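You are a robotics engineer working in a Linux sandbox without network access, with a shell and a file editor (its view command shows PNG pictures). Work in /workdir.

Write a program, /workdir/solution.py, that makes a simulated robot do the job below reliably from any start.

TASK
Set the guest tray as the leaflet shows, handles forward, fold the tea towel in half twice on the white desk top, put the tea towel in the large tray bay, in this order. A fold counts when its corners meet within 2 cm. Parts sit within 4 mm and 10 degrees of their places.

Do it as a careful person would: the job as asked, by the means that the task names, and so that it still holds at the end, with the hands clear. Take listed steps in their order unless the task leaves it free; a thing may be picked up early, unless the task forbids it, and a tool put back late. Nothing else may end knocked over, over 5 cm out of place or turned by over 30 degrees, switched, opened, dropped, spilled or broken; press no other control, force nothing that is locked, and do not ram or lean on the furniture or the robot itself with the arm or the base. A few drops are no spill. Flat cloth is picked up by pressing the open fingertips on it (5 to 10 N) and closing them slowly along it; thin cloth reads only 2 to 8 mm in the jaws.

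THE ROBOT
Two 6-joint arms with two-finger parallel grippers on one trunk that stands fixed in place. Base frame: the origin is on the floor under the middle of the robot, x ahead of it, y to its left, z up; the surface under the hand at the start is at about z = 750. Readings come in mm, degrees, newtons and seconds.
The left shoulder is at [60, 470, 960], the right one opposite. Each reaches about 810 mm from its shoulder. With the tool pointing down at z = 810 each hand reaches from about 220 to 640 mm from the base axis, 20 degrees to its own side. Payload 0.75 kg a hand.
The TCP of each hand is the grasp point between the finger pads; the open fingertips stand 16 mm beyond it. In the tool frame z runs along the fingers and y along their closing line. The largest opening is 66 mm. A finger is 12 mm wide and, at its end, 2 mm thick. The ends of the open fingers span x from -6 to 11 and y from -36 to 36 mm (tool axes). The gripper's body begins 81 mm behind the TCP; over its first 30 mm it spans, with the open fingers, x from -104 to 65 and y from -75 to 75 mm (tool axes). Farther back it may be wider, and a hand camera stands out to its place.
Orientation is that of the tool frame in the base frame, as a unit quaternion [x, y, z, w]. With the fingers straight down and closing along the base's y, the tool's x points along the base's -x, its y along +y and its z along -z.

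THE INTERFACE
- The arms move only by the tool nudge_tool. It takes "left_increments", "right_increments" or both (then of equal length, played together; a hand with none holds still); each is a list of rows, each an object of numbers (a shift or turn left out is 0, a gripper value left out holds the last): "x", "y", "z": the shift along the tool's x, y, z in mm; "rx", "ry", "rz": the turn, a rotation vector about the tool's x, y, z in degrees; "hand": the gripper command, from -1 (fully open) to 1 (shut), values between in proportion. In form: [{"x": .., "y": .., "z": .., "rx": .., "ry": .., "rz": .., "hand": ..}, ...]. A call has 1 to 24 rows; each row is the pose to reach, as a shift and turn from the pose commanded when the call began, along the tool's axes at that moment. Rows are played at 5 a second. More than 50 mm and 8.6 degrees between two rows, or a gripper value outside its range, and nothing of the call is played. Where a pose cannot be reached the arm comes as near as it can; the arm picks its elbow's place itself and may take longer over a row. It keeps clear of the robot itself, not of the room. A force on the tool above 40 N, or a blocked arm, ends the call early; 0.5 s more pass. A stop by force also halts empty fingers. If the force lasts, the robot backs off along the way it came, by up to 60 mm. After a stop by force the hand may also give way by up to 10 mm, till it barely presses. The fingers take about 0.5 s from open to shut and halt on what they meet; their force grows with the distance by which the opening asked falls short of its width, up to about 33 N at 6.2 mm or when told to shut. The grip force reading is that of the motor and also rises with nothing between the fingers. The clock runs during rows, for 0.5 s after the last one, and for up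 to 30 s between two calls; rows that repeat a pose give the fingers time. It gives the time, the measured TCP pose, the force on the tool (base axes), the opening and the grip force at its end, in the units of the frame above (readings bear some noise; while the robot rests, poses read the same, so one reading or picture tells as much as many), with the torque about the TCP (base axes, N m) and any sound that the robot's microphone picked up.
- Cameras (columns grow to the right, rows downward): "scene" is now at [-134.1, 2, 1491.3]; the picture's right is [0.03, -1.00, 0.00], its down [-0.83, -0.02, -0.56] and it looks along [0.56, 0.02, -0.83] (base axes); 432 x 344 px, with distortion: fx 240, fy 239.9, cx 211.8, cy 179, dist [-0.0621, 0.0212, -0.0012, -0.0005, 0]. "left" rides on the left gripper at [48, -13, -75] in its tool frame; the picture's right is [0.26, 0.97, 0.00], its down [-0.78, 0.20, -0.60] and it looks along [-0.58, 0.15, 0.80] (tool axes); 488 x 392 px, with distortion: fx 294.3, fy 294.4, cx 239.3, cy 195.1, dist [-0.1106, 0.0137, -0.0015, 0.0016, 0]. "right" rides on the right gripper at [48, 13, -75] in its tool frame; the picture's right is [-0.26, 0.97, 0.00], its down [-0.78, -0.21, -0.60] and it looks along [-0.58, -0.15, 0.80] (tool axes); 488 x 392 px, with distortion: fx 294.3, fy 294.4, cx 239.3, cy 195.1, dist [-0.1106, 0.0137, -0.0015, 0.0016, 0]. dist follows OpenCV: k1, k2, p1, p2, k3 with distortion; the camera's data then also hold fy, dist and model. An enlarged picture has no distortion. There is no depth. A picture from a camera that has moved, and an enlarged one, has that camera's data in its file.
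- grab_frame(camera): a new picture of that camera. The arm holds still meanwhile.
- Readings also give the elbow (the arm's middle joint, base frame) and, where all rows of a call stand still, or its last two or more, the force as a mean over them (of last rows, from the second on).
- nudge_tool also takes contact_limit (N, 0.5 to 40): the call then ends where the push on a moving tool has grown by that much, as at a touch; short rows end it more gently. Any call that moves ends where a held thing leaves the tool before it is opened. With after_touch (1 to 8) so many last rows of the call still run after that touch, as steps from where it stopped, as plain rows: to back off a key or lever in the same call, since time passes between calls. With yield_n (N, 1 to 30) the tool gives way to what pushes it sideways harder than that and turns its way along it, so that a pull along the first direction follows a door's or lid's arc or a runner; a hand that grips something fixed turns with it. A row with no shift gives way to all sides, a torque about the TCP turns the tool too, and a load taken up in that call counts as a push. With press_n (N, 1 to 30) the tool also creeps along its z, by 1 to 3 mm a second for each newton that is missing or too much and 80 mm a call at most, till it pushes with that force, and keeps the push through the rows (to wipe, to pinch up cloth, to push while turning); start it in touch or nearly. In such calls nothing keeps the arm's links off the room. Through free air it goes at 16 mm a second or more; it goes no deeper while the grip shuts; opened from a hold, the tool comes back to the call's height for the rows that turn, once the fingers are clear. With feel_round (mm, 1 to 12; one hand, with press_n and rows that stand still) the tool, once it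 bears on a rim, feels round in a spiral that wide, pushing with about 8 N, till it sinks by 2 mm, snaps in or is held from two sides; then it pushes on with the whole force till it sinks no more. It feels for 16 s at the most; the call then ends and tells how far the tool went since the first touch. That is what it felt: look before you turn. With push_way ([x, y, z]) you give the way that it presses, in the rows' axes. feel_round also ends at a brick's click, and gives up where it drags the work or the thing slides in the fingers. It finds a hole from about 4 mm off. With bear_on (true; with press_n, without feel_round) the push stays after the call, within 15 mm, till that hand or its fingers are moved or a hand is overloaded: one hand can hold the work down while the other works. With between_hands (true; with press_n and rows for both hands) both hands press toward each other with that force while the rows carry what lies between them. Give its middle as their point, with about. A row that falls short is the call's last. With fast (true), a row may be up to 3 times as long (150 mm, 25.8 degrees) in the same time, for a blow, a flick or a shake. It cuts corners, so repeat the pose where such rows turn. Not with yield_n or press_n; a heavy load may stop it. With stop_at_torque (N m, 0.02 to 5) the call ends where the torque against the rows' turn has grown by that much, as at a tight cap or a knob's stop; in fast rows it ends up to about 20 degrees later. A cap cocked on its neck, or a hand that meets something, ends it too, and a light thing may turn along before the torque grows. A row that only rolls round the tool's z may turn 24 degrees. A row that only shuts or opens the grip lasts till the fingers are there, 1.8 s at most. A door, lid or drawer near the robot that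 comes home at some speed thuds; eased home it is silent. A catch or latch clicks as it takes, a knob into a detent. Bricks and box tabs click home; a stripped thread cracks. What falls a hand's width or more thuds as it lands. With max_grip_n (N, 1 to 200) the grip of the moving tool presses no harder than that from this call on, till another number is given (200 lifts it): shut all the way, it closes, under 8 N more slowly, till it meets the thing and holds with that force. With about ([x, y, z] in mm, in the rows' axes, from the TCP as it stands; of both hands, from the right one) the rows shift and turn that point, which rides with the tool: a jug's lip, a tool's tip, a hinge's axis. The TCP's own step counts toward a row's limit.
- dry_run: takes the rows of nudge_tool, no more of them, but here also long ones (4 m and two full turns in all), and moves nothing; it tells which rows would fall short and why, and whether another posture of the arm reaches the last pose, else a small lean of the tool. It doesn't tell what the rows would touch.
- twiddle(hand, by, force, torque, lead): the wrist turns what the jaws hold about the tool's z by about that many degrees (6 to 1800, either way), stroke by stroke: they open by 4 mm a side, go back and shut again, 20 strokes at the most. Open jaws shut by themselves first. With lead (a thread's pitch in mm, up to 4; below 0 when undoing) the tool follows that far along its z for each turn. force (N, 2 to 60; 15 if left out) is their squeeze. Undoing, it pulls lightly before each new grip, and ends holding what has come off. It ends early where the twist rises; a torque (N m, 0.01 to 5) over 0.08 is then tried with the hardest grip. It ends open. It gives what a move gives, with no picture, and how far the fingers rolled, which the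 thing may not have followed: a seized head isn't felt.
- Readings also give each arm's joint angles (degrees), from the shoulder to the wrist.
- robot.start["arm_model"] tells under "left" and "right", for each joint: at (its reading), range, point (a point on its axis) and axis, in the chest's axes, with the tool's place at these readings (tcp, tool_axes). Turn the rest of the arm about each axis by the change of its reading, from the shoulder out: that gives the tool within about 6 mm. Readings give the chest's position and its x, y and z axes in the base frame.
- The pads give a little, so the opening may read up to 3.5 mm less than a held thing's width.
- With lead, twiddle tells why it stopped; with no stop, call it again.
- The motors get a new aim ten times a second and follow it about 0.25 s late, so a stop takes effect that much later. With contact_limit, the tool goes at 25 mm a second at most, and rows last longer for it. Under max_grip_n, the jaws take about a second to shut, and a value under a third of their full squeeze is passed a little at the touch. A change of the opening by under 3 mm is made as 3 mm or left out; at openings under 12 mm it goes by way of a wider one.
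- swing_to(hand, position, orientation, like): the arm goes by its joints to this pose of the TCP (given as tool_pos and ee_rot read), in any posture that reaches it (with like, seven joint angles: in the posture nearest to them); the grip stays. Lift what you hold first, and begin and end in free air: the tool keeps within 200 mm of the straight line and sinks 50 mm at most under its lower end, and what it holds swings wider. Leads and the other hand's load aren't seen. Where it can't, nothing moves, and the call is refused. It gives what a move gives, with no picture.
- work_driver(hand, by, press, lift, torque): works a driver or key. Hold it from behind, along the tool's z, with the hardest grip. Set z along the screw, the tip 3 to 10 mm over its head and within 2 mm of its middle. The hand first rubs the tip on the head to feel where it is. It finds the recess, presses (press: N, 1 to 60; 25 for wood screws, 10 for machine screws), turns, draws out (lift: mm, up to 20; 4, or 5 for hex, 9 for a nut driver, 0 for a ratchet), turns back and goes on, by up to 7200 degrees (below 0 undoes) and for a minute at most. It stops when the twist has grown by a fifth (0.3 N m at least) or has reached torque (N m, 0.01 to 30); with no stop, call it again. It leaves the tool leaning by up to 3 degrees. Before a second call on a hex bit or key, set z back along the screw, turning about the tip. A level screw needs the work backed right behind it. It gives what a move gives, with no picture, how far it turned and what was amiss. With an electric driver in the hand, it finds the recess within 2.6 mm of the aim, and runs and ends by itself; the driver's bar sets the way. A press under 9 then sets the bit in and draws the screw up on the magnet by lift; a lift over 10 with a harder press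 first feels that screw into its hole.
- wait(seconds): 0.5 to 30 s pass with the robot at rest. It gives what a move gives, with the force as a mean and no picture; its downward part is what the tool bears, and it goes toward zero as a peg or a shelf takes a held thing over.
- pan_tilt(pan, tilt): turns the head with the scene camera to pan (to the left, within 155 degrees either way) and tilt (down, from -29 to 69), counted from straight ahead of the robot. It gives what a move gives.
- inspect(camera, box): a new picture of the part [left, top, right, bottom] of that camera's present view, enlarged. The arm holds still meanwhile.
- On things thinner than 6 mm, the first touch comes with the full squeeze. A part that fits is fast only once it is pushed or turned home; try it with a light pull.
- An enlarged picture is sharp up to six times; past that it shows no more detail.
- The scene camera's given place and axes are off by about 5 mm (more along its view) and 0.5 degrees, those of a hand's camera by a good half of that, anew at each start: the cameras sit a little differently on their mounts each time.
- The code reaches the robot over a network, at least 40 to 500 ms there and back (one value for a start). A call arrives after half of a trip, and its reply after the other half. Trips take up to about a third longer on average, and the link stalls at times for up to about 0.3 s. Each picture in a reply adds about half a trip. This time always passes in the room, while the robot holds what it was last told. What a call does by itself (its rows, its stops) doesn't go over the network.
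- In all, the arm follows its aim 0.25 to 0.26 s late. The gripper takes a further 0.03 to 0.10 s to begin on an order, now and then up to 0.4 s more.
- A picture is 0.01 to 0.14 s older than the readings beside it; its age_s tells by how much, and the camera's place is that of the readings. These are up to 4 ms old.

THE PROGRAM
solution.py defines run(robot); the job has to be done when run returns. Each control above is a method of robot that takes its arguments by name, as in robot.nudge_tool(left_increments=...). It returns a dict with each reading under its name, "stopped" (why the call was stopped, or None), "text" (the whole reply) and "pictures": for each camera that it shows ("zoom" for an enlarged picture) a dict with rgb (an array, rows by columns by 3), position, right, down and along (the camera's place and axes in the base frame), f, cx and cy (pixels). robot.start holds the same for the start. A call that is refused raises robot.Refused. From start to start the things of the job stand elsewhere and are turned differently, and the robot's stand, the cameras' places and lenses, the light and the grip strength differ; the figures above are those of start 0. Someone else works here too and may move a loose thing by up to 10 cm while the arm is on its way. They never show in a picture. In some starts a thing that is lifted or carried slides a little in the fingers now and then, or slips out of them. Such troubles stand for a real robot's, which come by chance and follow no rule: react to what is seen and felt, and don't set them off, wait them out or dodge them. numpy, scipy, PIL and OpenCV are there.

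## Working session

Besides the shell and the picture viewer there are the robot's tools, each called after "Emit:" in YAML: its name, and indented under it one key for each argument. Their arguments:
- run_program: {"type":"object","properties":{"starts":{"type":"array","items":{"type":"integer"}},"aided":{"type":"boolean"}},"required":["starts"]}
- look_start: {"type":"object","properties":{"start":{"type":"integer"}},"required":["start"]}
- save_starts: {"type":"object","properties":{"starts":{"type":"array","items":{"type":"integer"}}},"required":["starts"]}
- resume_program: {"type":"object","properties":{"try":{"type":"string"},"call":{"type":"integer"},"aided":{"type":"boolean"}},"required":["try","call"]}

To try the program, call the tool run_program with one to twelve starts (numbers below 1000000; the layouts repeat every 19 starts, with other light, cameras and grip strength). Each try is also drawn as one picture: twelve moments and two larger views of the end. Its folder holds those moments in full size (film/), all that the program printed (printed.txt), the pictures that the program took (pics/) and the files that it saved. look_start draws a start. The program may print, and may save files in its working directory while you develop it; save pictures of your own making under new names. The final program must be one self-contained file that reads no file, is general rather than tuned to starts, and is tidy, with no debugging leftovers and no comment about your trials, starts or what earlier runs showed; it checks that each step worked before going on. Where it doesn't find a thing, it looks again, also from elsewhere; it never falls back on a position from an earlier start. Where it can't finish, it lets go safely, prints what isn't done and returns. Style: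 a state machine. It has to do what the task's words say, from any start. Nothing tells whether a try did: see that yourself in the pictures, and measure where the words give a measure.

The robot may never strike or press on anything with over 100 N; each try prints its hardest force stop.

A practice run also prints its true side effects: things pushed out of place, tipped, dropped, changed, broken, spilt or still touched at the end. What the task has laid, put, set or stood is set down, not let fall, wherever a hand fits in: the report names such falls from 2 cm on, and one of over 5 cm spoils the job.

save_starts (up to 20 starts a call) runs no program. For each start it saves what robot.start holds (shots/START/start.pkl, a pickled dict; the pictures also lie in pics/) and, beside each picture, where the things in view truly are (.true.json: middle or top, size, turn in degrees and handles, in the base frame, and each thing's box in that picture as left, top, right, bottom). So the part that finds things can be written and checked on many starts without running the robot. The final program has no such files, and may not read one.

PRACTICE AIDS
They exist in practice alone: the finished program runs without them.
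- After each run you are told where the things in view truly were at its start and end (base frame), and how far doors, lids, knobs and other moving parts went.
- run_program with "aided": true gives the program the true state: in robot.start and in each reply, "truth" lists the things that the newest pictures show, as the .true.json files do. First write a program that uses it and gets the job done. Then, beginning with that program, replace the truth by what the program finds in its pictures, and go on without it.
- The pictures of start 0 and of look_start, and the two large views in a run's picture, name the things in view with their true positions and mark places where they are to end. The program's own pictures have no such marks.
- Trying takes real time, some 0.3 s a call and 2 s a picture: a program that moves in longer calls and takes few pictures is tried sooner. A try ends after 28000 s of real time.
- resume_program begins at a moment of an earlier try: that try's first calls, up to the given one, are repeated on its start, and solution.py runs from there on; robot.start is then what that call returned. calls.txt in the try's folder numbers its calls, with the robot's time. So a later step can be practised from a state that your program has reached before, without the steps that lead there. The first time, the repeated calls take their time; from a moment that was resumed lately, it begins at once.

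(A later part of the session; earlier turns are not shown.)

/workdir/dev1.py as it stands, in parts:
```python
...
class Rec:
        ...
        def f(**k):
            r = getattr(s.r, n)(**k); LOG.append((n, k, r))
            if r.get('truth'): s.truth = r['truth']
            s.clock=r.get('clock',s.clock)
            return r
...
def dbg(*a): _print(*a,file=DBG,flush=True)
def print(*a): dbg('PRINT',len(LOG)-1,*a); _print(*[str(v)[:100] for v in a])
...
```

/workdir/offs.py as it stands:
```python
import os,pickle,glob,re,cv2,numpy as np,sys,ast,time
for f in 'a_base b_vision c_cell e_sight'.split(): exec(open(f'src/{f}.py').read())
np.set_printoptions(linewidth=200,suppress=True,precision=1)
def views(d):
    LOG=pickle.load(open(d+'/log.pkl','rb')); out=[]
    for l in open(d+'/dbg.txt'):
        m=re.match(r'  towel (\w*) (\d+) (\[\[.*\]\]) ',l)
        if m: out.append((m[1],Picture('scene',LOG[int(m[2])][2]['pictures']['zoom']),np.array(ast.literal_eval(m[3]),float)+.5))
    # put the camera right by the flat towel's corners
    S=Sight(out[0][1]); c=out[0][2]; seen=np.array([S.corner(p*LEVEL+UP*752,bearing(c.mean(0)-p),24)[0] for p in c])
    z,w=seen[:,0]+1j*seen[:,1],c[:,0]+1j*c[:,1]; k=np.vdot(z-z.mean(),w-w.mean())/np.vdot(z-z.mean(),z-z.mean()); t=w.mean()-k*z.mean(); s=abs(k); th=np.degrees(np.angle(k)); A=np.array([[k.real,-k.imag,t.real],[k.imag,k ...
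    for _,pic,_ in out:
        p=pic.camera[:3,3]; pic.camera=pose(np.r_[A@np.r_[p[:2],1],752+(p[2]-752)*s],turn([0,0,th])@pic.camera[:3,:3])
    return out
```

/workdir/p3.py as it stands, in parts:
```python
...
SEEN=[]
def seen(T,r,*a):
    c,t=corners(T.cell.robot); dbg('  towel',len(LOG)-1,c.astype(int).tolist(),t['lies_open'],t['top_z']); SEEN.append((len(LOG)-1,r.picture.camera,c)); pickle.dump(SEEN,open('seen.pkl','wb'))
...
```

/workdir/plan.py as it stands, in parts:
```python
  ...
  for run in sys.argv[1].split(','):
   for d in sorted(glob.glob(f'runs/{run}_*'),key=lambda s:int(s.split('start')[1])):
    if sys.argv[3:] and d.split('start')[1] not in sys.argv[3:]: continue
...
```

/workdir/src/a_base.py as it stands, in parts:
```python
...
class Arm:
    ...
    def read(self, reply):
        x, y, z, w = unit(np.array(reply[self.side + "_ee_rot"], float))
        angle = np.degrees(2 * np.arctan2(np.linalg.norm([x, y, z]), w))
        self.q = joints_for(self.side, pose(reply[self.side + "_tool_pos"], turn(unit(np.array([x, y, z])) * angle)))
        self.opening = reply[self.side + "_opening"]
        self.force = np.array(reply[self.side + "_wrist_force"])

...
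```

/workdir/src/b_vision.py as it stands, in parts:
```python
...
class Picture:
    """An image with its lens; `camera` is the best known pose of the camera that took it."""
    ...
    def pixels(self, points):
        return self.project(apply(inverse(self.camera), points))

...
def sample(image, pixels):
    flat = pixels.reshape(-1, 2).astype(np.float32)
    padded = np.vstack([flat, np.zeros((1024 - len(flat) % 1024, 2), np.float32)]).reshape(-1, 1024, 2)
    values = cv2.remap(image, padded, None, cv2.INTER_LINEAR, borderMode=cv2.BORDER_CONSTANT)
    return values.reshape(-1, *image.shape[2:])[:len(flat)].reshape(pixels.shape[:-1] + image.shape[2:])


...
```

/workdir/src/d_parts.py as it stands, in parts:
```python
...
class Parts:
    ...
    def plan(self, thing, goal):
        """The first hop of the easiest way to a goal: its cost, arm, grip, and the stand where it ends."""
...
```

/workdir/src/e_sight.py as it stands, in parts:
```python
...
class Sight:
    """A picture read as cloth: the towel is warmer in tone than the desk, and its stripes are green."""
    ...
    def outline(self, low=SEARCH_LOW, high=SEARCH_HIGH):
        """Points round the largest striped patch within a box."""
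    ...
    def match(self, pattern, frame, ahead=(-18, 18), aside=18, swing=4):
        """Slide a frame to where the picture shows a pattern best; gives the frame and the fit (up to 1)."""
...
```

Emit:
run_program:
  starts: [304,305,306,307,309,311,312,313,315,316,319,320]
  aided: true

```text
start 304: the program ran to its end; ended at 72 s after 35 calls; force stops 0; side effects: none; picture: runs/029_start304/film.png
truly, at the start (base frame, mm): guest tray middle [401.0, 32.0, 760.0], turned -90.0 degrees; red cup holder middle [458.0, -195.0, 776.0], turned 180.0 degrees; small white cup middle [353.0, -282.0, 786.0], turned -87.0 degrees; yellow cup holder middle [294.0, -195.0, 776.0], turned 180.0 degrees; small white cup middle [441.0, -297.0, 786.0], turned -117.0 degrees; green cup holder middle [547.0, -173.0, 776.0], turned 88.0 degrees; small white cup middle [395.0, -429.0, 780.0], turned -55.0 degrees; blue cup holder middle [376.0, -195.0, 776.0], turned 180.0 degrees; small white cup middle [555.0, -249.0, 786.0], turned -85.0 degrees; tea towel middle [478.0, 403.0, 751.0], its own corners [[233.0, 465.0, 752.0], [337.0, 190.0, 751.0], [725.0, 341.0, 754.0], [615.0, 617.0, 752.0]], 99% lying open; white desk top top [507.0, 34.0, 750.0], turned -90.0 degrees; large tray bay top [346.0, 31.0, 755.0], turned -90.0 degrees; cup board middle [414.0, -250.0, 753.0], turned -90.0 degrees; tray leaflet middle [699.0, -60.0, 883.0], turned -90.0 degrees
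truly, at the end (base frame, mm): guest tray middle [401.0, 32.0, 760.0], turned -90.0 degrees; red cup holder middle [458.0, -195.0, 776.0], turned 180.0 degrees; small white cup middle [353.0, -282.0, 786.0], turned -87.0 degrees; yellow cup holder middle [294.0, -195.0, 776.0], turned 180.0 degrees; small white cup middle [441.0, -297.0, 786.0], turned -117.0 degrees; green cup holder middle [547.0, -173.0, 776.0], turned 88.0 degrees; small white cup middle [395.0, -429.0, 780.0], turned -55.0 degrees; blue cup holder middle [376.0, -195.0, 776.0], turned 180.0 degrees; small white cup middle [555.0, -249.0, 786.0], turned -85.0 degrees; tea towel middle [504.0, 401.0, 752.0], its own corners [[278.0, 500.0, 752.0], [339.0, 210.0, 751.0], [741.0, 317.0, 754.0], [630.0, 593.0, 752.0]], 94% lying open; white desk top top [507.0, 34.0, 750.0], turned -90.0 degrees; large tray bay top [346.0, 31.0, 755.0], turned -90.0 degrees; cup board middle [414.0, -250.0, 753.0], turned -90.0 degrees
check_towel: the towel is crumpled
gap 498
real 71 cpu 4

start 305: the program ran to its end; ended at 344 s after 141 calls; force stops 0; side effects: none; picture: runs/029_start305/film.png
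truly, at the start (base frame, mm): guest tray middle [415.0, 36.0, 760.0], turned -87.0 degrees; red cup holder middle [460.0, -414.0, 770.0], turned 89.0 degrees; small white cup middle [322.0, -282.0, 786.0], turned -82.0 degrees; yellow cup holder middle [599.0, -400.0, 770.0], turned -87.0 degrees; small white cup middle [362.0, -413.0, 780.0], turned -138.0 degrees; green cup holder middle [540.0, -195.0, 776.0], turned 180.0 degrees; small white cup middle [484.0, -293.0, 786.0], turned 28.0 degrees; blue cup holder middle [376.0, -195.0, 776.0], turned 180.0 degrees; small white cup middle [460.0, -173.0, 786.0], turned 16.0 degrees; tea towel middle [515.0, 358.0, 751.0], its own corners [[315.0, 513.0, 752.0], [301.0, 219.0, 751.0], [718.0, 202.0, 754.0], [727.0, 500.0, 752.0]], 99% lying open; white desk top top [507.0, 34.0, 750.0], turned -90.0 degrees; large tray bay top [361.0, 33.0, 755.0], turned -87.0 degrees; cup board middle [414.0, -250.0, 753.0], turned -90.0 degrees; tray leaflet middle [702.0, -59.0, 883.0], turned -88.0 degrees
truly, at the end (base frame, mm): guest tray middle [415.0, 36.0, 760.0], turned -87.0 degrees; red cup holder middle [460.0, -414.0, 770.0], turned 89.0 degrees; small white cup middle [322.0, -282.0, 786.0], turned -82.0 degrees; yellow cup holder middle [599.0, -400.0, 770.0], turned -87.0 degrees; small white cup middle [362.0, -413.0, 780.0], turned -138.0 degrees; green cup holder middle [540.0, -195.0, 776.0], turned 180.0 degrees; small white cup middle [484.0, -293.0, 786.0], turned 28.0 degrees; blue cup holder middle [376.0, -195.0, 776.0], turned 180.0 degrees; small white cup middle [460.0, -173.0, 786.0], turned 16.0 degrees; tea towel middle [363.0, 21.0, 760.0], its own corners [[276.0, 103.0, 763.0], [305.0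, 115.0, 758.0], [276.0, 108.0, 760.0], [290.0, 126.0, 756.0]], 25% lying open; white desk top top [507.0, 34.0, 750.0], turned -90.0 degrees; large tray bay top [361.0, 33.0, 755.0], turned -87.0 degrees; cup board middle [414.0, -250.0, 753.0], turned -90.0 degrees
gap 31
real 580 cpu 9

start 306: the program ran to its end; ended at 281 s after 109 calls; force stops 0; side effects: none; picture: runs/029_start306/film.png
truly, at the start (base frame, mm): guest tray middle [408.0, 26.0, 760.0], turned -93.0 degrees; red cup holder middle [467.0, -189.0, 776.0], turned -179.0 degrees; small white cup middle [305.0, -298.0, 786.0], turned -89.0 degrees; yellow cup holder middle [303.0, -193.0, 776.0], turned -179.0 degrees; small white cup middle [296.0, -388.0, 780.0], turned -143.0 degrees; green cup holder middle [467.0, -397.0, 770.0], turned -1.0 degrees; small white cup middle [583.0, -402.0, 780.0], turned 150.0 degrees; blue cup holder middle [385.0, -191.0, 776.0], turned -179.0 degrees; small white cup middle [386.0, -290.0, 786.0], turned -3.0 degrees; tea towel middle [519.0, 411.0, 751.0], its own corners [[313.0, 558.0, 752.0], [311.0, 263.0, 751.0], [728.0, 264.0, 754.0], [725.0, 561.0, 752.0]], 99% lying open; white desk top top [507.0, 34.0, 750.0], turned -90.0 degrees; large tray bay top [353.0, 29.0, 755.0], turned -93.0 degrees; cup board middle [424.0, -245.0, 753.0], turned -89.0 degrees; tray leaflet middle [699.0, -60.0, 883.0], turned -90.0 degrees
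truly, at the end (base frame, mm): guest tray middle [408.0, 26.0, 760.0], turned -93.0 degrees; red cup holder middle [467.0, -189.0, 776.0], turned -179.0 degrees; small white cup middle [305.0, -298.0, 786.0], turned -89.0 degrees; yellow cup holder middle [303.0, -193.0, 776.0], turned -179.0 degrees; small white cup middle [296.0, -388.0, 780.0], turned -143.0 degrees; green cup holder middle [467.0, -397.0, 770.0], turned -1.0 degrees; small white cup middle [583.0, -402.0, 780.0], turned 150.0 degrees; blue cup holder middle [385.0, -191.0, 776.0], turned -179.0 degrees; small white cup middle [386.0, -290.0, 786.0], turned -3.0 degrees; tea towel middle [357.0, 13.0, 760.0], its own corners [[283.0, 100.0, 772.0], [296.0, 103.0, 759.0], [289.0, 118.0, 759.0], [296.0, 129.0, 756.0]], 26% lying open; white desk top top [507.0, 34.0, 750.0], turned -90.0 degrees; large tray bay top [353.0, 29.0, 755.0], turned -93.0 degrees; cup board middle [424.0, -245.0, 753.0], turned -89.0 degrees
gap 32
real 533 cpu 8

start 307: the program ran to its end; ended at 269 s after 104 calls; force stops 0; side effects: none; picture: runs/029_start307/film.png
truly, at the start (base frame, mm): guest tray middle [401.0, 16.0, 760.0], turned -89.0 degrees; red cup holder middle [472.0, -419.0, 770.0], turned -106.0 degrees; small white cup middle [294.0, -300.0, 786.0], turned -90.0 degrees; yellow cup holder middle [294.0, -195.0, 776.0], turned 180.0 degrees; small white cup middle [460.0, -302.0, 786.0], turned -69.0 degrees; green cup holder middle [478.0, -196.0, 776.0], turned 119.0 degrees; small white cup middle [674.0, -350.0, 780.0], turned 1.0 degrees; blue cup holder middle [376.0, -195.0, 776.0], turned 180.0 degrees; small white cup middle [540.0, -300.0, 786.0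], turned -90.0 degrees; tea towel middle [502.0, 405.0, 751.0], its own corners [[326.0, 587.0, 752.0], [270.0, 298.0, 751.0], [680.0, 222.0, 754.0], [732.0, 515.0, 752.0]], 99% lying open; white desk top top [507.0, 35.0, 750.0], turned -90.0 degrees; large tray bay top [346.0, 15.0, 755.0], turned -89.0 degrees; cup board middle [414.0, -250.0, 753.0], turned -90.0 degrees; tray leaflet middle [704.0, -37.0, 883.0], turned -88.0 degrees
truly, at the end (base frame, mm): guest tray middle [401.0, 16.0, 760.0], turned -89.0 degrees; red cup holder middle [472.0, -419.0, 770.0], turned -106.0 degrees; small white cup middle [294.0, -300.0, 786.0], turned -90.0 degrees; yellow cup holder middle [294.0, -195.0, 776.0], turned 180.0 degrees; small white cup middle [460.0, -302.0, 786.0], turned -69.0 degrees; green cup holder middle [478.0, -196.0, 776.0], turned 119.0 degrees; small white cup middle [674.0, -350.0, 780.0], turned 1.0 degrees; blue cup holder middle [376.0, -195.0, 776.0], turned 180.0 degrees; small white cup middle [540.0, -300.0, 786.0], turned -90.0 degrees; tea towel middle [367.0, 120.0, 760.0], its own corners [[234.0, 166.0, 769.0], [315.0, -100.0, 756.0], [604.0, 168.0, 751.0], [386.0, 362.0, 752.0]], 82% lying open; white desk top top [507.0, 35.0, 750.0], turned -90.0 degrees; large tray bay top [346.0, 15.0, 755.0], turned -89.0 degrees; cup board middle [414.0, -250.0, 753.0], turned -90.0 degrees
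check_towel: the towel lies over the tray's rim
gap 467
real 342 cpu 8

start 309: the program ran to its end; ended at 334 s after 141 calls; force stops 0; side effects: none; picture: runs/029_start309/film.png
truly, at the start (base frame, mm): guest tray middle [409.0, 30.0, 760.0], turned -94.0 degrees; red cup holder middle [458.0, -195.0, 776.0], turned 180.0 degrees; small white cup middle [396.0, -416.0, 780.0], turned 88.0 degrees; yellow cup holder middle [294.0, -195.0, 776.0], turned 180.0 degrees; small white cup middle [377.0, -239.0, 786.0], turned -73.0 degrees; green cup holder middle [540.0, -195.0, 776.0], turned 180.0 degrees; small white cup middle [539.0, -286.0, 786.0], turned -11.0 degrees; blue cup holder middle [487.0, -430.0, 770.0], turned -19.0 degrees; small white cup middle [675.0, -388.0, 780.0], turned 112.0 degrees; tea towel middle [488.0, 351.0, 751.0], its own corners [[265.0, 469.0, 752.0], [300.0, 178.0, 756.0], [714.0, 232.0, 754.0], [672.0, 526.0, 752.0]], 99% lying open; white desk top top [507.0, 34.0, 750.0], turned -90.0 degrees; large tray bay top [355.0, 34.0, 755.0], turned -94.0 degrees; cup board middle [414.0, -250.0, 753.0], turned -90.0 degrees; tray leaflet middle [699.0, -60.0, 883.0], turned -90.0 degrees
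truly, at the end (base frame, mm): guest tray middle [416.0, 35.0, 760.0], turned -96.0 degrees; red cup holder middle [458.0, -195.0, 776.0], turned 180.0 degrees; small white cup middle [396.0, -416.0, 780.0], turned 88.0 degrees; yellow cup holder middle [294.0, -195.0, 776.0], turned 180.0 degrees; small white cup middle [377.0, -239.0, 786.0], turned -73.0 degrees; green cup holder middle [540.0, -195.0, 776.0], turned 180.0 degrees; small white cup middle [539.0, -286.0, 786.0], turned -11.0 degrees; blue cup holder middle [487.0, -430.0, 770.0], turned -19.0 degrees; small white cup middle [675.0, -388.0, 780.0], turned 112.0 degrees; tea towel middle [357.0, 30.0, 759.0], its own corners [[282.0, 118.0, 769.0], [301.0, 130.0, 762.0], [293.0, 135.0, 758.0], [298.0, 145.0, 756.0]], 26% lying open; white desk top top [507.0, 34.0, 750.0], turned -90.0 degrees; large tray bay top [361.0, 41.0, 755.0], turned -96.0 degrees; cup board middle [414.0, -250.0, 753.0], turned -90.0 degrees
gap 31
real 586 cpu 9

start 311: the program ran to its end; ended at 262 s after 107 calls; force stops 0; side effects: none; picture: runs/029_start311/film.png
truly, at the start (base frame, mm): guest tray middle [400.0, 49.0, 760.0], turned -93.0 degrees; red cup holder middle [450.0, -175.0, 776.0], turned 179.0 degrees; small white cup middle [455.0, -429.0, 780.0], turned 83.0 degrees; yellow cup holder middle [287.0, -172.0, 776.0], turned 179.0 degrees; small white cup middle [458.0, -267.0, 786.0], turned -6.0 degrees; green cup holder middle [643.0, -411.0, 770.0], turned 89.0 degrees; small white cup middle [542.0, -251.0, 786.0], turned 152.0 degrees; blue cup holder middle [365.0, -169.0, 776.0], turned 9.0 degrees; small white cup middle [546.0, -170.0, 786.0], turned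 -87.0 degrees; tea towel middle [496.0, 405.0, 751.0], its own corners [[340.0, 605.0, 752.0], [253.0, 323.0, 751.0], [653.0, 204.0, 754.0], [735.0, 490.0, 752.0]], 99% lying open; white desk top top [507.0, 34.0, 750.0], turned -90.0 degrees; large tray bay top [346.0, 52.0, 755.0], turned -93.0 degrees; cup board middle [405.0, -229.0, 753.0], turned -91.0 degrees; tray leaflet middle [705.0, -51.0, 883.0], turned -89.0 degrees
truly, at the end (base frame, mm): guest tray middle [400.0, 49.0, 760.0], turned -93.0 degrees; red cup holder middle [450.0, -175.0, 776.0], turned 179.0 degrees; small white cup middle [455.0, -429.0, 780.0], turned 83.0 degrees; yellow cup holder middle [287.0, -172.0, 776.0], turned 179.0 degrees; small white cup middle [458.0, -267.0, 786.0], turned -6.0 degrees; green cup holder middle [643.0, -411.0, 770.0], turned 89.0 degrees; small white cup middle [542.0, -251.0, 786.0], turned 152.0 degrees; blue cup holder middle [365.0, -169.0, 776.0], turned 9.0 degrees; small white cup middle [546.0, -170.0, 786.0], turned -87.0 degrees; tea towel middle [371.0, 157.0, 763.0], its own corners [[321.0, 214.0, 766.0], [328.0, -12.0, 757.0], [559.0, 187.0, 751.0], [359.0, 380.0, 752.0]], 60% lying open; white desk top top [507.0, 34.0, 750.0], turned -90.0 degrees; large tray bay top [346.0, 52.0, 755.0], turned -93.0 degrees; cup board middle [405.0, -229.0, 753.0], turned -91.0 degrees
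check_towel: the towel lies over the tray's rim
gap 393
real 342 cpu 8

start 312: the program ran to its end; ended at 308 s after 133 calls; force stops 1, the hardest at 56 N; side effects: none; picture: runs/029_start312/film.png
truly, at the start (base frame, mm): guest tray middle [368.0, -18.0, 760.0], turned -87.0 degrees; red cup holder middle [415.0, -346.0, 776.0], turned -95.0 degrees; small white cup middle [249.0, -481.0, 780.0], turned 68.0 degrees; yellow cup holder middle [244.0, -245.0, 776.0], turned 180.0 degrees; small white cup middle [326.0, -350.0, 786.0], turned -90.0 degrees; green cup holder middle [456.0, -252.0, 776.0], turned 19.0 degrees; small white cup middle [334.0, -480.0, 780.0], turned -171.0 degrees; blue cup holder middle [329.0, -236.0, 776.0], turned -94.0 degrees; small white cup middle [621.0, -379.0, 780.0], turned 63.0 degrees; tea towel middle [464.0, 397.0, 751.0], its own corners [[247.0, 527.0, 752.0], [268.0, 233.0, 751.0], [684.0, 267.0, 754.0], [657.0, 563.0, 752.0]], 99% lying open; white desk top top [457.0, -16.0, 750.0], turned -90.0 degrees; large tray bay top [314.0, -20.0, 755.0], turned -87.0 degrees; cup board middle [364.0, -300.0, 753.0], turned -90.0 degrees; tray leaflet middle [651.0, -101.0, 883.0], turned -90.0 degrees
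truly, at the end (base frame, mm): guest tray middle [368.0, -18.0, 760.0], turned -87.0 degrees; red cup holder middle [415.0, -346.0, 776.0], turned -95.0 degrees; small white cup middle [249.0, -481.0, 780.0], turned 68.0 degrees; yellow cup holder middle [244.0, -245.0, 776.0], turned 180.0 degrees; small white cup middle [326.0, -350.0, 786.0], turned -90.0 degrees; green cup holder middle [456.0, -252.0, 776.0], turned 19.0 degrees; small white cup middle [334.0, -480.0, 780.0], turned -171.0 degrees; blue cup holder middle [329.0, -236.0, 776.0], turned -94.0 degrees; small white cup middle [621.0, -379.0, 780.0], turned 63.0 degrees; tea towel middle [317.0, -46.0, 760.0], its own corners [[233.0, 42.0, 768.0], [252.0, 48.0, 758.0], [237.0, 42.0, 761.0], [243.0, 54.0, 756.0]], 25% lying open; white desk top top [457.0, -16.0, 750.0], turned -90.0 degrees; large tray bay top [314.0, -20.0, 755.0], turned -87.0 degrees; cup board middle [364.0, -300.0, 753.0], turned -90.0 degrees
lay_far_flap: the left arm was stopped: stopped in row 14 (left hand): the force on the tool passed 
move_to_bay: the left arm was stopped: stopped in row 8 (left hand): the held thing left the tool; t
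gap 20
real 559 cpu 8

start 313: the program ran to its end; ended at 73 s after 35 calls; force stops 0; side effects: none; picture: runs/029_start313/film.png
truly, at the start (base frame, mm): guest tray middle [370.0, -31.0, 760.0], turned -87.0 degrees; red cup holder middle [408.0, -245.0, 776.0], turned 180.0 degrees; small white cup middle [266.0, -355.0, 786.0], turned -90.0 degrees; yellow cup holder middle [244.0, -245.0, 776.0], turned 180.0 degrees; small white cup middle [468.0, -463.0, 780.0], turned 154.0 degrees; green cup holder middle [490.0, -245.0, 776.0], turned 180.0 degrees; small white cup middle [351.0, -343.0, 786.0], turned 120.0 degrees; blue cup holder middle [326.0, -245.0, 776.0], turned 180.0 degrees; small white cup middle [490.0, -350.0, 786.0], turned -90.0 degrees; tea towel middle [444.0, 373.0, 751.0], its own corners [[221.0, 493.0, 752.0], [256.0, 200.0, 751.0], [670.0, 253.0, 754.0], [629.0, 548.0, 752.0]], 99% lying open; white desk top top [457.0, -16.0, 750.0], turned -90.0 degrees; large tray bay top [316.0, -33.0, 755.0], turned -87.0 degrees; cup board middle [364.0, -300.0, 753.0], turned -90.0 degrees; tray leaflet middle [659.0, -105.0, 883.0], turned -90.0 degrees
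truly, at the end (base frame, mm): guest tray middle [370.0, -31.0, 760.0], turned -87.0 degrees; red cup holder middle [408.0, -245.0, 776.0], turned 180.0 degrees; small white cup middle [266.0, -355.0, 786.0], turned -90.0 degrees; yellow cup holder middle [244.0, -245.0, 776.0], turned 180.0 degrees; small white cup middle [468.0, -463.0, 780.0], turned 154.0 degrees; green cup holder middle [490.0, -245.0, 776.0], turned 180.0 degrees; small white cup middle [351.0, -343.0, 786.0], turned 120.0 degrees; blue cup holder middle [326.0, -245.0, 776.0], turned 180.0 degrees; small white cup middle [490.0, -350.0, 786.0], turned -90.0 degrees; tea towel middle [499.0, 354.0, 752.0], its own corners [[289.0, 482.0, 752.0], [313.0, 187.0, 751.0], [724.0, 244.0, 754.0], [636.0, 528.0, 752.0]], 92% lying open; white desk top top [457.0, -16.0, 750.0], turned -90.0 degrees; large tray bay top [316.0, -33.0, 755.0], turned -87.0 degrees; cup board middle [364.0, -300.0, 753.0], turned -90.0 degrees
check_towel: the towel is crumpled
gap 496
real 73 cpu 4

start 315: the program ran to its end; ended at 305 s after 109 calls; force stops 0; side effects: none; picture: runs/029_start315/film.png
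truly, at the start (base frame, mm): guest tray middle [399.0, 32.0, 760.0], turned -87.0 degrees; red cup holder middle [445.0, -179.0, 776.0], turned 179.0 degrees; small white cup middle [317.0, -272.0, 786.0], turned -57.0 degrees; yellow cup holder middle [281.0, -178.0, 776.0], turned 179.0 degrees; small white cup middle [348.0, -384.0, 780.0], turned 157.0 degrees; green cup holder middle [523.0, -247.0, 776.0], turned 7.0 degrees; small white cup middle [444.0, -284.0, 786.0], turned -91.0 degrees; blue cup holder middle [363.0, -179.0, 776.0], turned 179.0 degrees; small white cup middle [526.0, -342.0, 783.0], turned 169.0 degrees; tea towel middle [525.0, 413.0, 751.0], its own corners [[300.0, 528.0, 752.0], [340.0, 236.0, 751.0], [753.0, 298.0, 754.0], [707.0, 591.0, 752.0]], 99% lying open; white desk top top [507.0, 34.0, 750.0], turned -90.0 degrees; large tray bay top [345.0, 29.0, 755.0], turned -87.0 degrees; cup board middle [401.0, -234.0, 753.0], turned -91.0 degrees; tray leaflet middle [702.0, -35.0, 883.0], turned -88.0 degrees
truly, at the end (base frame, mm): guest tray middle [399.0, 32.0, 760.0], turned -87.0 degrees; red cup holder middle [445.0, -179.0, 776.0], turned 179.0 degrees; small white cup middle [317.0, -272.0, 786.0], turned -57.0 degrees; yellow cup holder middle [281.0, -178.0, 776.0], turned 179.0 degrees; small white cup middle [348.0, -384.0, 780.0], turned 157.0 degrees; green cup holder middle [523.0, -247.0, 776.0], turned 7.0 degrees; small white cup middle [444.0, -284.0, 786.0], turned -91.0 degrees; blue cup holder middle [363.0, -179.0, 776.0], turned 179.0 degrees; small white cup middle [526.0, -342.0, 783.0], turned 169.0 degrees; tea towel middle [346.0, 18.0, 760.0], its own corners [[261.0, 100.0, 766.0], [278.0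, 107.0, 759.0], [261.0, 113.0, 757.0], [282.0, 127.0, 756.0]], 25% lying open; white desk top top [507.0, 34.0, 750.0], turned -90.0 degrees; large tray bay top [345.0, 29.0, 755.0], turned -87.0 degrees; cup board middle [401.0, -234.0, 753.0], turned -91.0 degrees
gap 34
real 579 cpu 8

start 316: the program ran to its end; ended at 376 s after 152 calls; force stops 0; side effects: none; picture: runs/029_start316/film.png
truly, at the start (base frame, mm): guest tray middle [403.0, 24.0, 760.0], turned -91.0 degrees; red cup holder middle [435.0, -192.0, 776.0], turned -179.0 degrees; small white cup middle [292.0, -403.0, 780.0], turned 45.0 degrees; yellow cup holder middle [271.0, -194.0, 776.0], turned -179.0 degrees; small white cup middle [394.0, -293.0, 786.0], turned -80.0 degrees; green cup holder middle [517.0, -191.0, 776.0], turned -179.0 degrees; small white cup middle [459.0, -427.0, 780.0], turned -161.0 degrees; blue cup holder middle [353.0, -193.0, 776.0], turned -179.0 degrees; small white cup middle [497.0, -279.0, 786.0], turned 87.0 degrees; tea towel middle [527.0, 429.0, 751.0], its own corners [[290.0, 517.0, 752.0], [364.0, 232.0, 751.0], [767.0, 341.0, 754.0], [686.0, 628.0, 752.0]], 99% lying open; white desk top top [507.0, 34.0, 750.0], turned -90.0 degrees; large tray bay top [349.0, 24.0, 755.0], turned -91.0 degrees; cup board middle [392.0, -247.0, 753.0], turned -89.0 degrees; tray leaflet middle [705.0, -74.0, 883.0], turned -92.0 degrees
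truly, at the end (base frame, mm): guest tray middle [403.0, 24.0, 760.0], turned -91.0 degrees; red cup holder middle [435.0, -192.0, 776.0], turned -179.0 degrees; small white cup middle [292.0, -403.0, 780.0], turned 45.0 degrees; yellow cup holder middle [271.0, -194.0, 776.0], turned -179.0 degrees; small white cup middle [394.0, -293.0, 786.0], turned -80.0 degrees; green cup holder middle [517.0, -191.0, 776.0], turned -179.0 degrees; small white cup middle [459.0, -427.0, 780.0], turned -161.0 degrees; blue cup holder middle [353.0, -193.0, 776.0], turned -179.0 degrees; small white cup middle [497.0, -279.0, 786.0], turned 87.0 degrees; tea towel middle [351.0, 7.0, 760.0], its own corners [[276.0, 102.0, 770.0], [292.0, 105.0, 758.0], [274.0, 101.0, 762.0], [287.0, 114.0, 756.0]], 25% lying open; white desk top top [507.0, 34.0, 750.0], turned -90.0 degrees; large tray bay top [349.0, 24.0, 755.0], turned -91.0 degrees; cup board middle [392.0, -247.0, 753.0], turned -89.0 degrees
gap 18
real 597 cpu 10

start 319: the program ran to its end; ended at 303 s after 119 calls; force stops 0; side effects: none; picture: runs/029_start319/film.png
truly, at the start (base frame, mm): guest tray middle [403.0, 18.0, 760.0], turned -89.0 degrees; red cup holder middle [458.0, -195.0, 776.0], turned -180.0 degrees; small white cup middle [485.0, -422.0, 780.0], turned -79.0 degrees; yellow cup holder middle [294.0, -195.0, 776.0], turned -180.0 degrees; small white cup middle [355.0, -329.0, 786.0], turned 89.0 degrees; green cup holder middle [540.0, -195.0, 776.0], turned -180.0 degrees; small white cup middle [458.0, -300.0, 786.0], turned -90.0 degrees; blue cup holder middle [376.0, -195.0, 776.0], turned -180.0 degrees; small white cup middle [540.0, -300.0, 786.0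], turned -90.0 degrees; tea towel middle [546.0, 355.0, 751.0], its own corners [[322.0, 473.0, 752.0], [359.0, 180.0, 751.0], [772.0, 237.0, 754.0], [729.0, 532.0, 752.0]], 99% lying open; white desk top top [507.0, 35.0, 750.0], turned -90.0 degrees; large tray bay top [348.0, 17.0, 755.0], turned -89.0 degrees; cup board middle [414.0, -250.0, 753.0], turned -90.0 degrees; tray leaflet middle [703.0, -63.0, 883.0], turned -90.0 degrees
truly, at the end (base frame, mm): guest tray middle [403.0, 18.0, 760.0], turned -89.0 degrees; red cup holder middle [458.0, -195.0, 776.0], turned -180.0 degrees; small white cup middle [485.0, -422.0, 780.0], turned -79.0 degrees; yellow cup holder middle [294.0, -195.0, 776.0], turned -180.0 degrees; small white cup middle [355.0, -329.0, 786.0], turned 89.0 degrees; green cup holder middle [540.0, -195.0, 776.0], turned -180.0 degrees; small white cup middle [458.0, -300.0, 786.0], turned -90.0 degrees; blue cup holder middle [376.0, -195.0, 776.0], turned -180.0 degrees; small white cup middle [540.0, -300.0, 786.0], turned -90.0 degrees; tea towel middle [350.0, 4.0, 760.0], its own corners [[263.0, 83.0, 765.0], [287.0, 98.0, 759.0], [271.0, 103.0, 759.0], [286.0, 117.0, 756.0]], 26% lying open; white desk top top [507.0, 35.0, 750.0], turned -90.0 degrees; large tray bay top [348.0, 17.0, 755.0], turned -89.0 degrees; cup board middle [414.0, -250.0, 753.0], turned -90.0 degrees
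gap 41
real 560 cpu 8

start 320: the program ran to its end; ended at 70 s after 35 calls; force stops 0; side effects: none; picture: runs/029_start320/film.png
truly, at the start (base frame, mm): guest tray middle [394.0, 37.0, 760.0], turned -90.0 degrees; red cup holder middle [450.0, -182.0, 776.0], turned -178.0 degrees; small white cup middle [364.0, -291.0, 786.0], turned 1.0 degrees; yellow cup holder middle [286.0, -187.0, 776.0], turned -178.0 degrees; small white cup middle [495.0, -402.0, 780.0], turned -77.0 degrees; green cup holder middle [532.0, -180.0, 776.0], turned -178.0 degrees; small white cup middle [453.0, -287.0, 786.0], turned -88.0 degrees; blue cup holder middle [368.0, -185.0, 776.0], turned -178.0 degrees; small white cup middle [546.0, -315.0, 786.0], turned 8.0 degrees; tea towel middle [457.0, 408.0, 751.0], its own corners [[224.0, 506.0, 752.0], [286.0, 218.0, 751.0], [693.0, 310.0, 754.0], [625.0, 599.0, 752.0]], 99% lying open; white desk top top [507.0, 34.0, 750.0], turned -90.0 degrees; large tray bay top [339.0, 37.0, 755.0], turned -90.0 degrees; cup board middle [407.0, -238.0, 753.0], turned -88.0 degrees; tray leaflet middle [693.0, -42.0, 883.0], turned -88.0 degrees
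truly, at the end (base frame, mm): guest tray middle [394.0, 37.0, 760.0], turned -90.0 degrees; red cup holder middle [450.0, -182.0, 776.0], turned -178.0 degrees; small white cup middle [364.0, -291.0, 786.0], turned 1.0 degrees; yellow cup holder middle [286.0, -187.0, 776.0], turned -178.0 degrees; small white cup middle [495.0, -402.0, 780.0], turned -77.0 degrees; green cup holder middle [532.0, -180.0, 776.0], turned -178.0 degrees; small white cup middle [453.0, -287.0, 786.0], turned -88.0 degrees; blue cup holder middle [368.0, -185.0, 776.0], turned -178.0 degrees; small white cup middle [546.0, -315.0, 786.0], turned 8.0 degrees; tea towel middle [488.0, 411.0, 752.0], its own corners [[272.0, 531.0, 752.0], [305.0, 237.0, 751.0], [715.0, 303.0, 754.0], [632.0, 589.0, 752.0]], 94% lying open; white desk top top [507.0, 34.0, 750.0], turned -90.0 degrees; large tray bay top [339.0, 37.0, 755.0], turned -90.0 degrees; cup board middle [407.0, -238.0, 753.0], turned -88.0 degrees
check_towel: the towel is crumpled
gap 498
real 67 cpu 4
```

```bash
cd /workdir && cat > cmp4.py <<'E'
import sys,re,glob,numpy as np,ast
for run in sys.argv[1:]:
  for d in sorted(glob.glob(f'runs/{run}_*'),key=lambda s:int(s.split('start')[1])):
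    n=int(d.split('start')[1]); out=[f'{n}/{n%19}']; step=''
    for l in open(d+'/dbg.txt'):
        if l.startswith('VARIANT'): out.append(l[8:].strip()+' |')
        if l.startswith('STEP'): w=l.split(); step=dict(slide='sl',carry_middle='M',lay_flap='F' if w[2:3]==['1'] else 'N',fold_across='X',open_cuff='cuff',move_to_bay='B').get(w[1],w[1]); out.append(step)
        if l.startswith('    closed'): out[-1]+='/%.1f'%float(l.split()[-1])
        if l.startswith('  fit'): out.append('fit'+','.join(x[1:] for x in l.split()[1:]))
        if l.startswith('PRINT') and not re.match(r'PRINT \d+ (real|gap)',l): out.append('!'+('slip' if 'left the tool' in l else 'force' if 'force' in l else l.split(':')[-1].strip()[-22:].replace(' ','_')))
        if l.startswith('Traceback'): out.append('CRASH')
        m=re.match(r'SURVEY (\d+) (\[\[.*\]\]) (\S+)',l)
        if m and step:
            c=np.array(ast.literal_eval(m[2]),float); u=c[3]-c[0]; u[2]=0; u/=np.linalg.norm(u)+1e-9; packet=np.linalg.norm(c[3]-c[0])<200
            if packet: u=np.array([1,0,0.]) if m[3]!='BAY' else np.array([0,1,0.])
            v=np.array([-u[1],u[0],0]); f=lambda w:'(%d,%d)'%(round(w@u),round(w@v))
            if step=='sl': out.append(m[3])
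            elif packet: out.append(''.join(f(c[k]-c[3]) for k in range(3))+'=%d/%d'%tuple(max(np.linalg.norm((a-b)[:k]) for a in c for b in c) for k in(2,3)))
            elif step=='M': out.append('%d,%d'%((c[1]-c[0])@v,(c[2]-c[3])@v))
            elif step=='F': out.append(f(c[2]-c[3]))
            else: out.append(f(c[1]-c[0])+f(c[2]-c[3]))
    print(*out)
E
cat > sv.py <<'E'
# sv.py RUN [starts..]: plan views of each survey (env K=list of survey indices; ALL=1 for every look)
exec(open('offs.py').read())
rows=[]; run=sys.argv[1]; S=float(os.environ.get('S',3)); K=eval(os.environ.get('K','None'))
for d in sorted(glob.glob(f'runs/{run}_*'),key=lambda s:int(s.split('start')[1])):
    n=d.split('start')[1]
    if sys.argv[2:] and n not in sys.argv[2:]: continue
    LOG=pickle.load(open(d+'/log.pkl','rb')); SEEN={i:(cam,c) for i,cam,c in pickle.load(open(d+'/seen.pkl','rb'))}; ims=[]; step=''; L=[]
    for l in open(d+'/dbg.txt'):
        if l.startswith('STEP'): step=l.split()[1][:8]
        if l.startswith('SURVEY') or os.environ.get('ALL') and l.startswith('  towel'): L.append((int(l.split()[1]),step))
    L=sorted(set(L))
    for i,step in (L if K is None else [L[k] for k in K if -len(L)<=k<len(L)]):
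        pic=Picture('scene',LOG[i][2]['pictures']['zoom']); pic.camera,c=SEEN[i]; y0=170 if c[:,1].mean()>260 else -140
        pts,rgb,sh=pic.plan(753,(215,y0),(785,y0+470),S); im=np.clip(rgb*150/np.median(rgb[sh]),0,255).astype(np.uint8)[::-1,::-1,::-1].copy()
        cv2.putText(im,f'{n} {i} {step}',(3,12),0,.4,(0,0,255),1); ims.append(im)
    rows.append(ims)
w=max(map(len,rows)); g=np.vstack([np.hstack(r+[0*r[0]]*(w-len(r))) for r in rows]) if not os.environ.get('T') else np.hstack([np.vstack(r+[0*r[0]]*(w-len(r))) for r in rows])
cv2.imwrite('v/a.png',g)
E
python3 cmp4.py 029; python3 sv.py 029 304 313 320 307 311 305 309
```

```text
304/0 sl 363x305/1.05 !the_towel_is_crumpled
305/1 sl 414x298/0.99 M/2.6 -210,-197 F/1.8 (1,-13) N/2.2 (6,-24)(-12,5) X/8.5 (-61,5)(-9,-18)(-11,11)=61/62 fit.84,.70 cuff (-61,5)(-4,-18)(-11,11)=61/62 fit.84,.69 cuff (-39,4)(-4,-18)(-11,11)=41/48 fit.85,.71 cuff (-14,5)(-5,-17)(-11,11)=28/32 fit.86,.79 B/8.3 (-23,14)(-11,-15)(-18,14)=31/31
306/2 M/2.4 -203,-199 F/1.9 (-4,1) N/2.2 (5,-14)(-6,5) X/6.4 (-24,9)(-17,-2)(-7,6)=25/31 fit.80,.92 B/6.2 (-29,13)(-26,0)(-11,7)=31/35
307/3 sl 402x304/1.01 sl 390x307/1.01 X/2.2 (-8,-2)(-255,-60)(-51,-295)=311/311 fit.77,.74 cuff (-8,-2)(-255,-60)(-51,-295)=311/311 fit.78,.74 cuff (-8,-2)(-255,-60)(-51,-295)=311/311 fit.78,.74 cuff (-8,-2)(-255,-60)(-51,-295)=311/311 fit.77,.73 B/3.0 (-161,-227)(-20,-291) !es_over_the_tray's_rim
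309/5 sl 408x298/0.98 sl 407x301/0.98 sl 409x298/0.98 M/2.5 -214,-186 F/1.7 (-3,0) N/2.5 (5,-10)(-5,1) X/3.4 (-10,2)(-5,-5)(-6,2)=10/18 fit.93,.93 B/2.8 (-27,16)(-15,-3)(-10,5)=31/33
311/7 sl 396x301/1.01 sl 383x305/1.02 X/2.5 (-15,7)(-247,-34)(-74,-289)=308/308 fit.74,.76 cuff (-15,7)(-247,-34)(-74,-289)=308/308 fit.75,.76 cuff (-15,7)(-247,-34)(-74,-289)=308/308 fit.75,.74 cuff (-15,7)(-247,-34)(-74,-289)=308/308 fit.75,.76 B/2.2 (-166,38)(-392,31)(-193,-200)=393/393 !es_over_the_tray's_rim
312/8 sl 408x302/1.00 M/2.2 -202,-189 F/1.8 !force (-13,2) N/1.8 (6,-16)(-10,3) X/3.3 (-6,7)(-1,-10)(-8,5)=17/21 fit.89,.94 B !slip (-7,7)(-1,-10)(-9,5)=18/21 fit.92,.94 B/4.4 (-12,10)(-6,-9)(-12,6)=19/22
313/9 sl 352x311/1.04 !the_towel_is_crumpled
315/11 M/1.9 -202,-196 F/1.6 (4,-4) N/1.9 (2,-18)(-14,19) X/9.0 (-20,18)(-12,3)(-14,19)=26/29 fit.88,.91 B/6.7 (-27,21)(-20,4)(-14,21)=34/35
316/12 sl 409x301/0.99 sl 407x301/1.00 M/2.1 -205,-195 F/1.7 (-3,-5) N/1.9 (6,-17)(-9,4) X/3.1 (-56,-2)(-35,-9)(-12,7)=56/60 fit.88,.70 cuff (-41,-2)(-4,-8)(-11,7)=41/52 fit.88,.76 cuff (-11,4)(-4,-9)(-11,8)=18/22 fit.88,.73 cuff (-9,5)(-4,-7)(-11,8)=16/18 fit.89,.83 B/4.2 (-12,11)(-9,-5)(-13,13)=18/21
319/15 sl 412x298/1.00 M/2.2 -201,-199 F/1.8 (2,-9) N/1.8 (4,-16)(-8,6) X/6.5 (-24,14)(-13,-3)(-9,12)=27/33 fit.86,.92 B/6.5 (-34,23)(-19,-1)(-14,15)=41/42
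320/16 sl 363x308/1.03 !the_towel_is_crumpled
```

View /workdir/v/a.png

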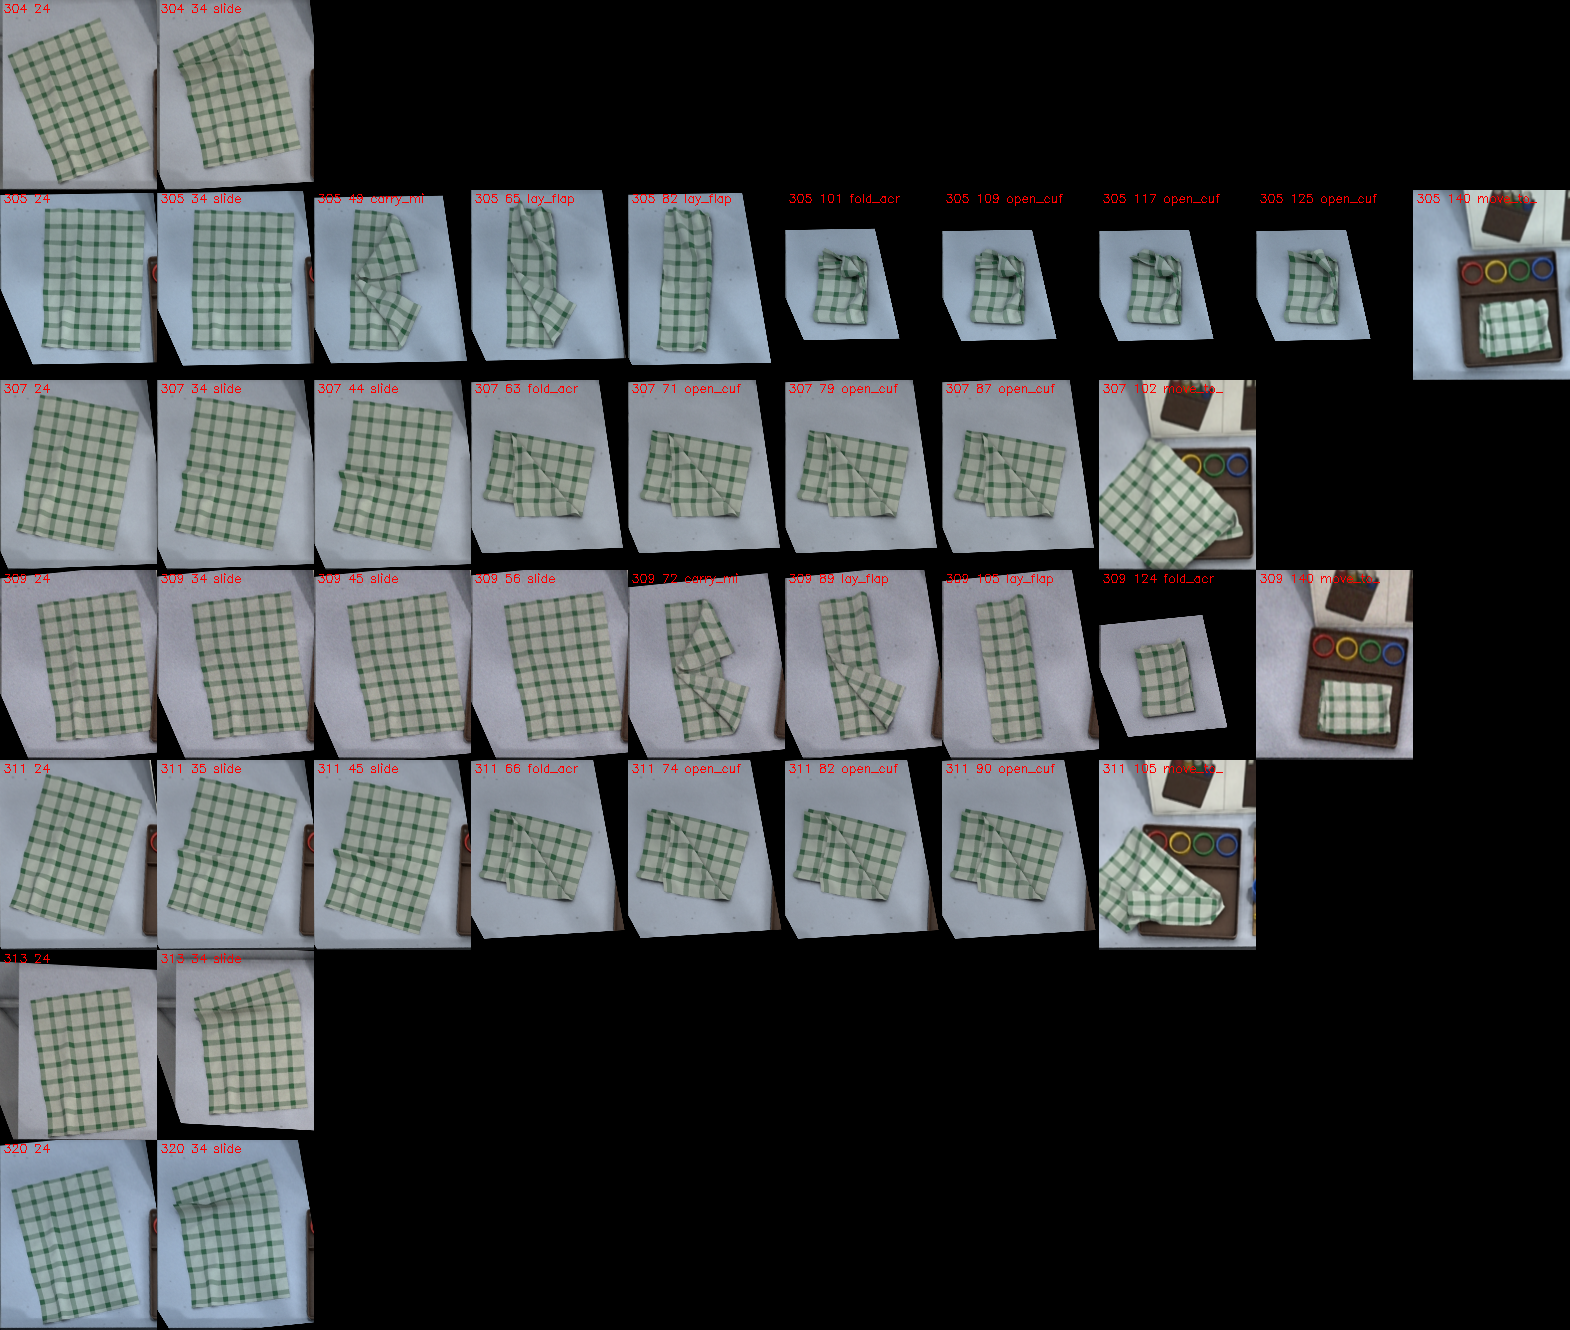

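```bash
cd /workdir && cat > sv2.py <<'E'
# sv2.py RUN step[#n],.. [starts]: raw survey pictures after the given steps
exec(open('offs.py').read())
cols=[]; run=sys.argv[1]; S=float(os.environ.get('S',1.25))
for d in sorted(glob.glob(f'runs/{run}_*'),key=lambda s:int(s.split('start')[1])):
    n=d.split('start')[1]
    if sys.argv[3:] and n not in sys.argv[3:]: continue
    LOG=pickle.load(open(d+'/log.pkl','rb')); SEEN={i:(cam,c) for i,cam,c in pickle.load(open(d+'/seen.pkl','rb'))}; ims=[]; step='begin'; L={}
    for l in open(d+'/dbg.txt'):
        if l.startswith('STEP'): w=l.split(); step=dict(slide='sl',carry_middle='M',lay_flap='F' if w[2:3]==['1'] else 'N',fold_across='X',open_cuff='C',move_to_bay='B').get(w[1],w[1])
        if l.startswith('SURVEY'): L.setdefault(step,[]).append(int(l.split()[1]))
    for tag in sys.argv[2].split(','):
        name,_,k=tag.partition('#'); H=250 if name in'XCB' else 470; Wd=250 if name not in('sl','begin') else 250
        if name not in L or int(k or -1)>=len(L[name]): ims.append(np.zeros((int(np.ceil(H/S)),int(np.ceil(Wd/S)),3),np.uint8)); continue
        i=L[name][int(k or -1)]; pic=Picture('scene',LOG[i][2]['pictures']['zoom']); pic.camera,c=SEEN[i]; o=Sight(pic).outline(); m=(o.min(0)+o.max(0))/2
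        s,t=np.meshgrid(np.arange(H/2,-H/2,-S),np.arange(Wd/2,-Wd/2,-S),indexing='ij'); pts=m+s[...,None]*[1,0,0]+t[...,None]*[0,1,0]; pts[...,2]=756
        rgb=sample(pic.rgb,pic.pixels(pts)); im=np.clip(rgb*150/np.median(rgb),0,255).astype(np.uint8)[:,:,::-1].copy(); cv2.putText(im,f'{n} {tag}',(3,12),0,.4,(0,0,255),1); ims.append(im)
    cols.append(np.vstack(ims))
cv2.imwrite('v/a.png',np.hstack(cols))
E
python3 sv2.py 029 M,F,N,X 305 306 309 312 315 316 319; python3 - <<'E'
import pickle
L=pickle.load(open('/workdir/runs/029_start309/log.pkl','rb')); last=None
for i,(n,k,r) in enumerate(L):
    for t in r.get('truth') or []:
        if t['name']=='guest tray' and t['centre']!=last: last=t['centre']; print(i,last,t['yaw'])
E
grep -n "STEP\|PRINT" runs/029_start309/dbg.txt | head -4; grep -B6 -A2 "force on" runs/029_start312/dbg.txt | cut -c1-250
```

```text
0 [409.0, 30.0, 760.0] -94.0
65 [416.0, 35.0, 760.0] -96.0
12:STEP slide
17:STEP slide
22:STEP slide
27:STEP carry_middle 0
  towel 52 [[282, 495, 752], [434, 302, 751], [545, 322, 754], [695, 522, 752]] 0.56 774.0
SURVEY 52 [[282, 495, 752], [434, 302, 751], [545, 322, 754], [695, 522, 752]] 415x200/0.82 at [287. 493.] 4
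STEP lay_flap 1 0
    pressed 61 [ 1.3 -0.2  2.2] roll -0.0
    hold 62 [558.2 334.  753.6] 1.8
    closed 1.8
PRINT 64 lay_far_flap: the left arm was stopped: stopped in row 14 (left hand): the force on the tool passed its limit at 56 N (the readings are from after the stop); the commanded pose is now the measured one
  towel 68 [[290, 498, 752], [429, 306, 751], [689, 527, 759], [702, 526, 751]] 0.52 775.0
  towel 69 [[290, 498, 752], [429, 306, 751], [689, 527, 759], [702, 526, 751]] 0.52 775.0
```

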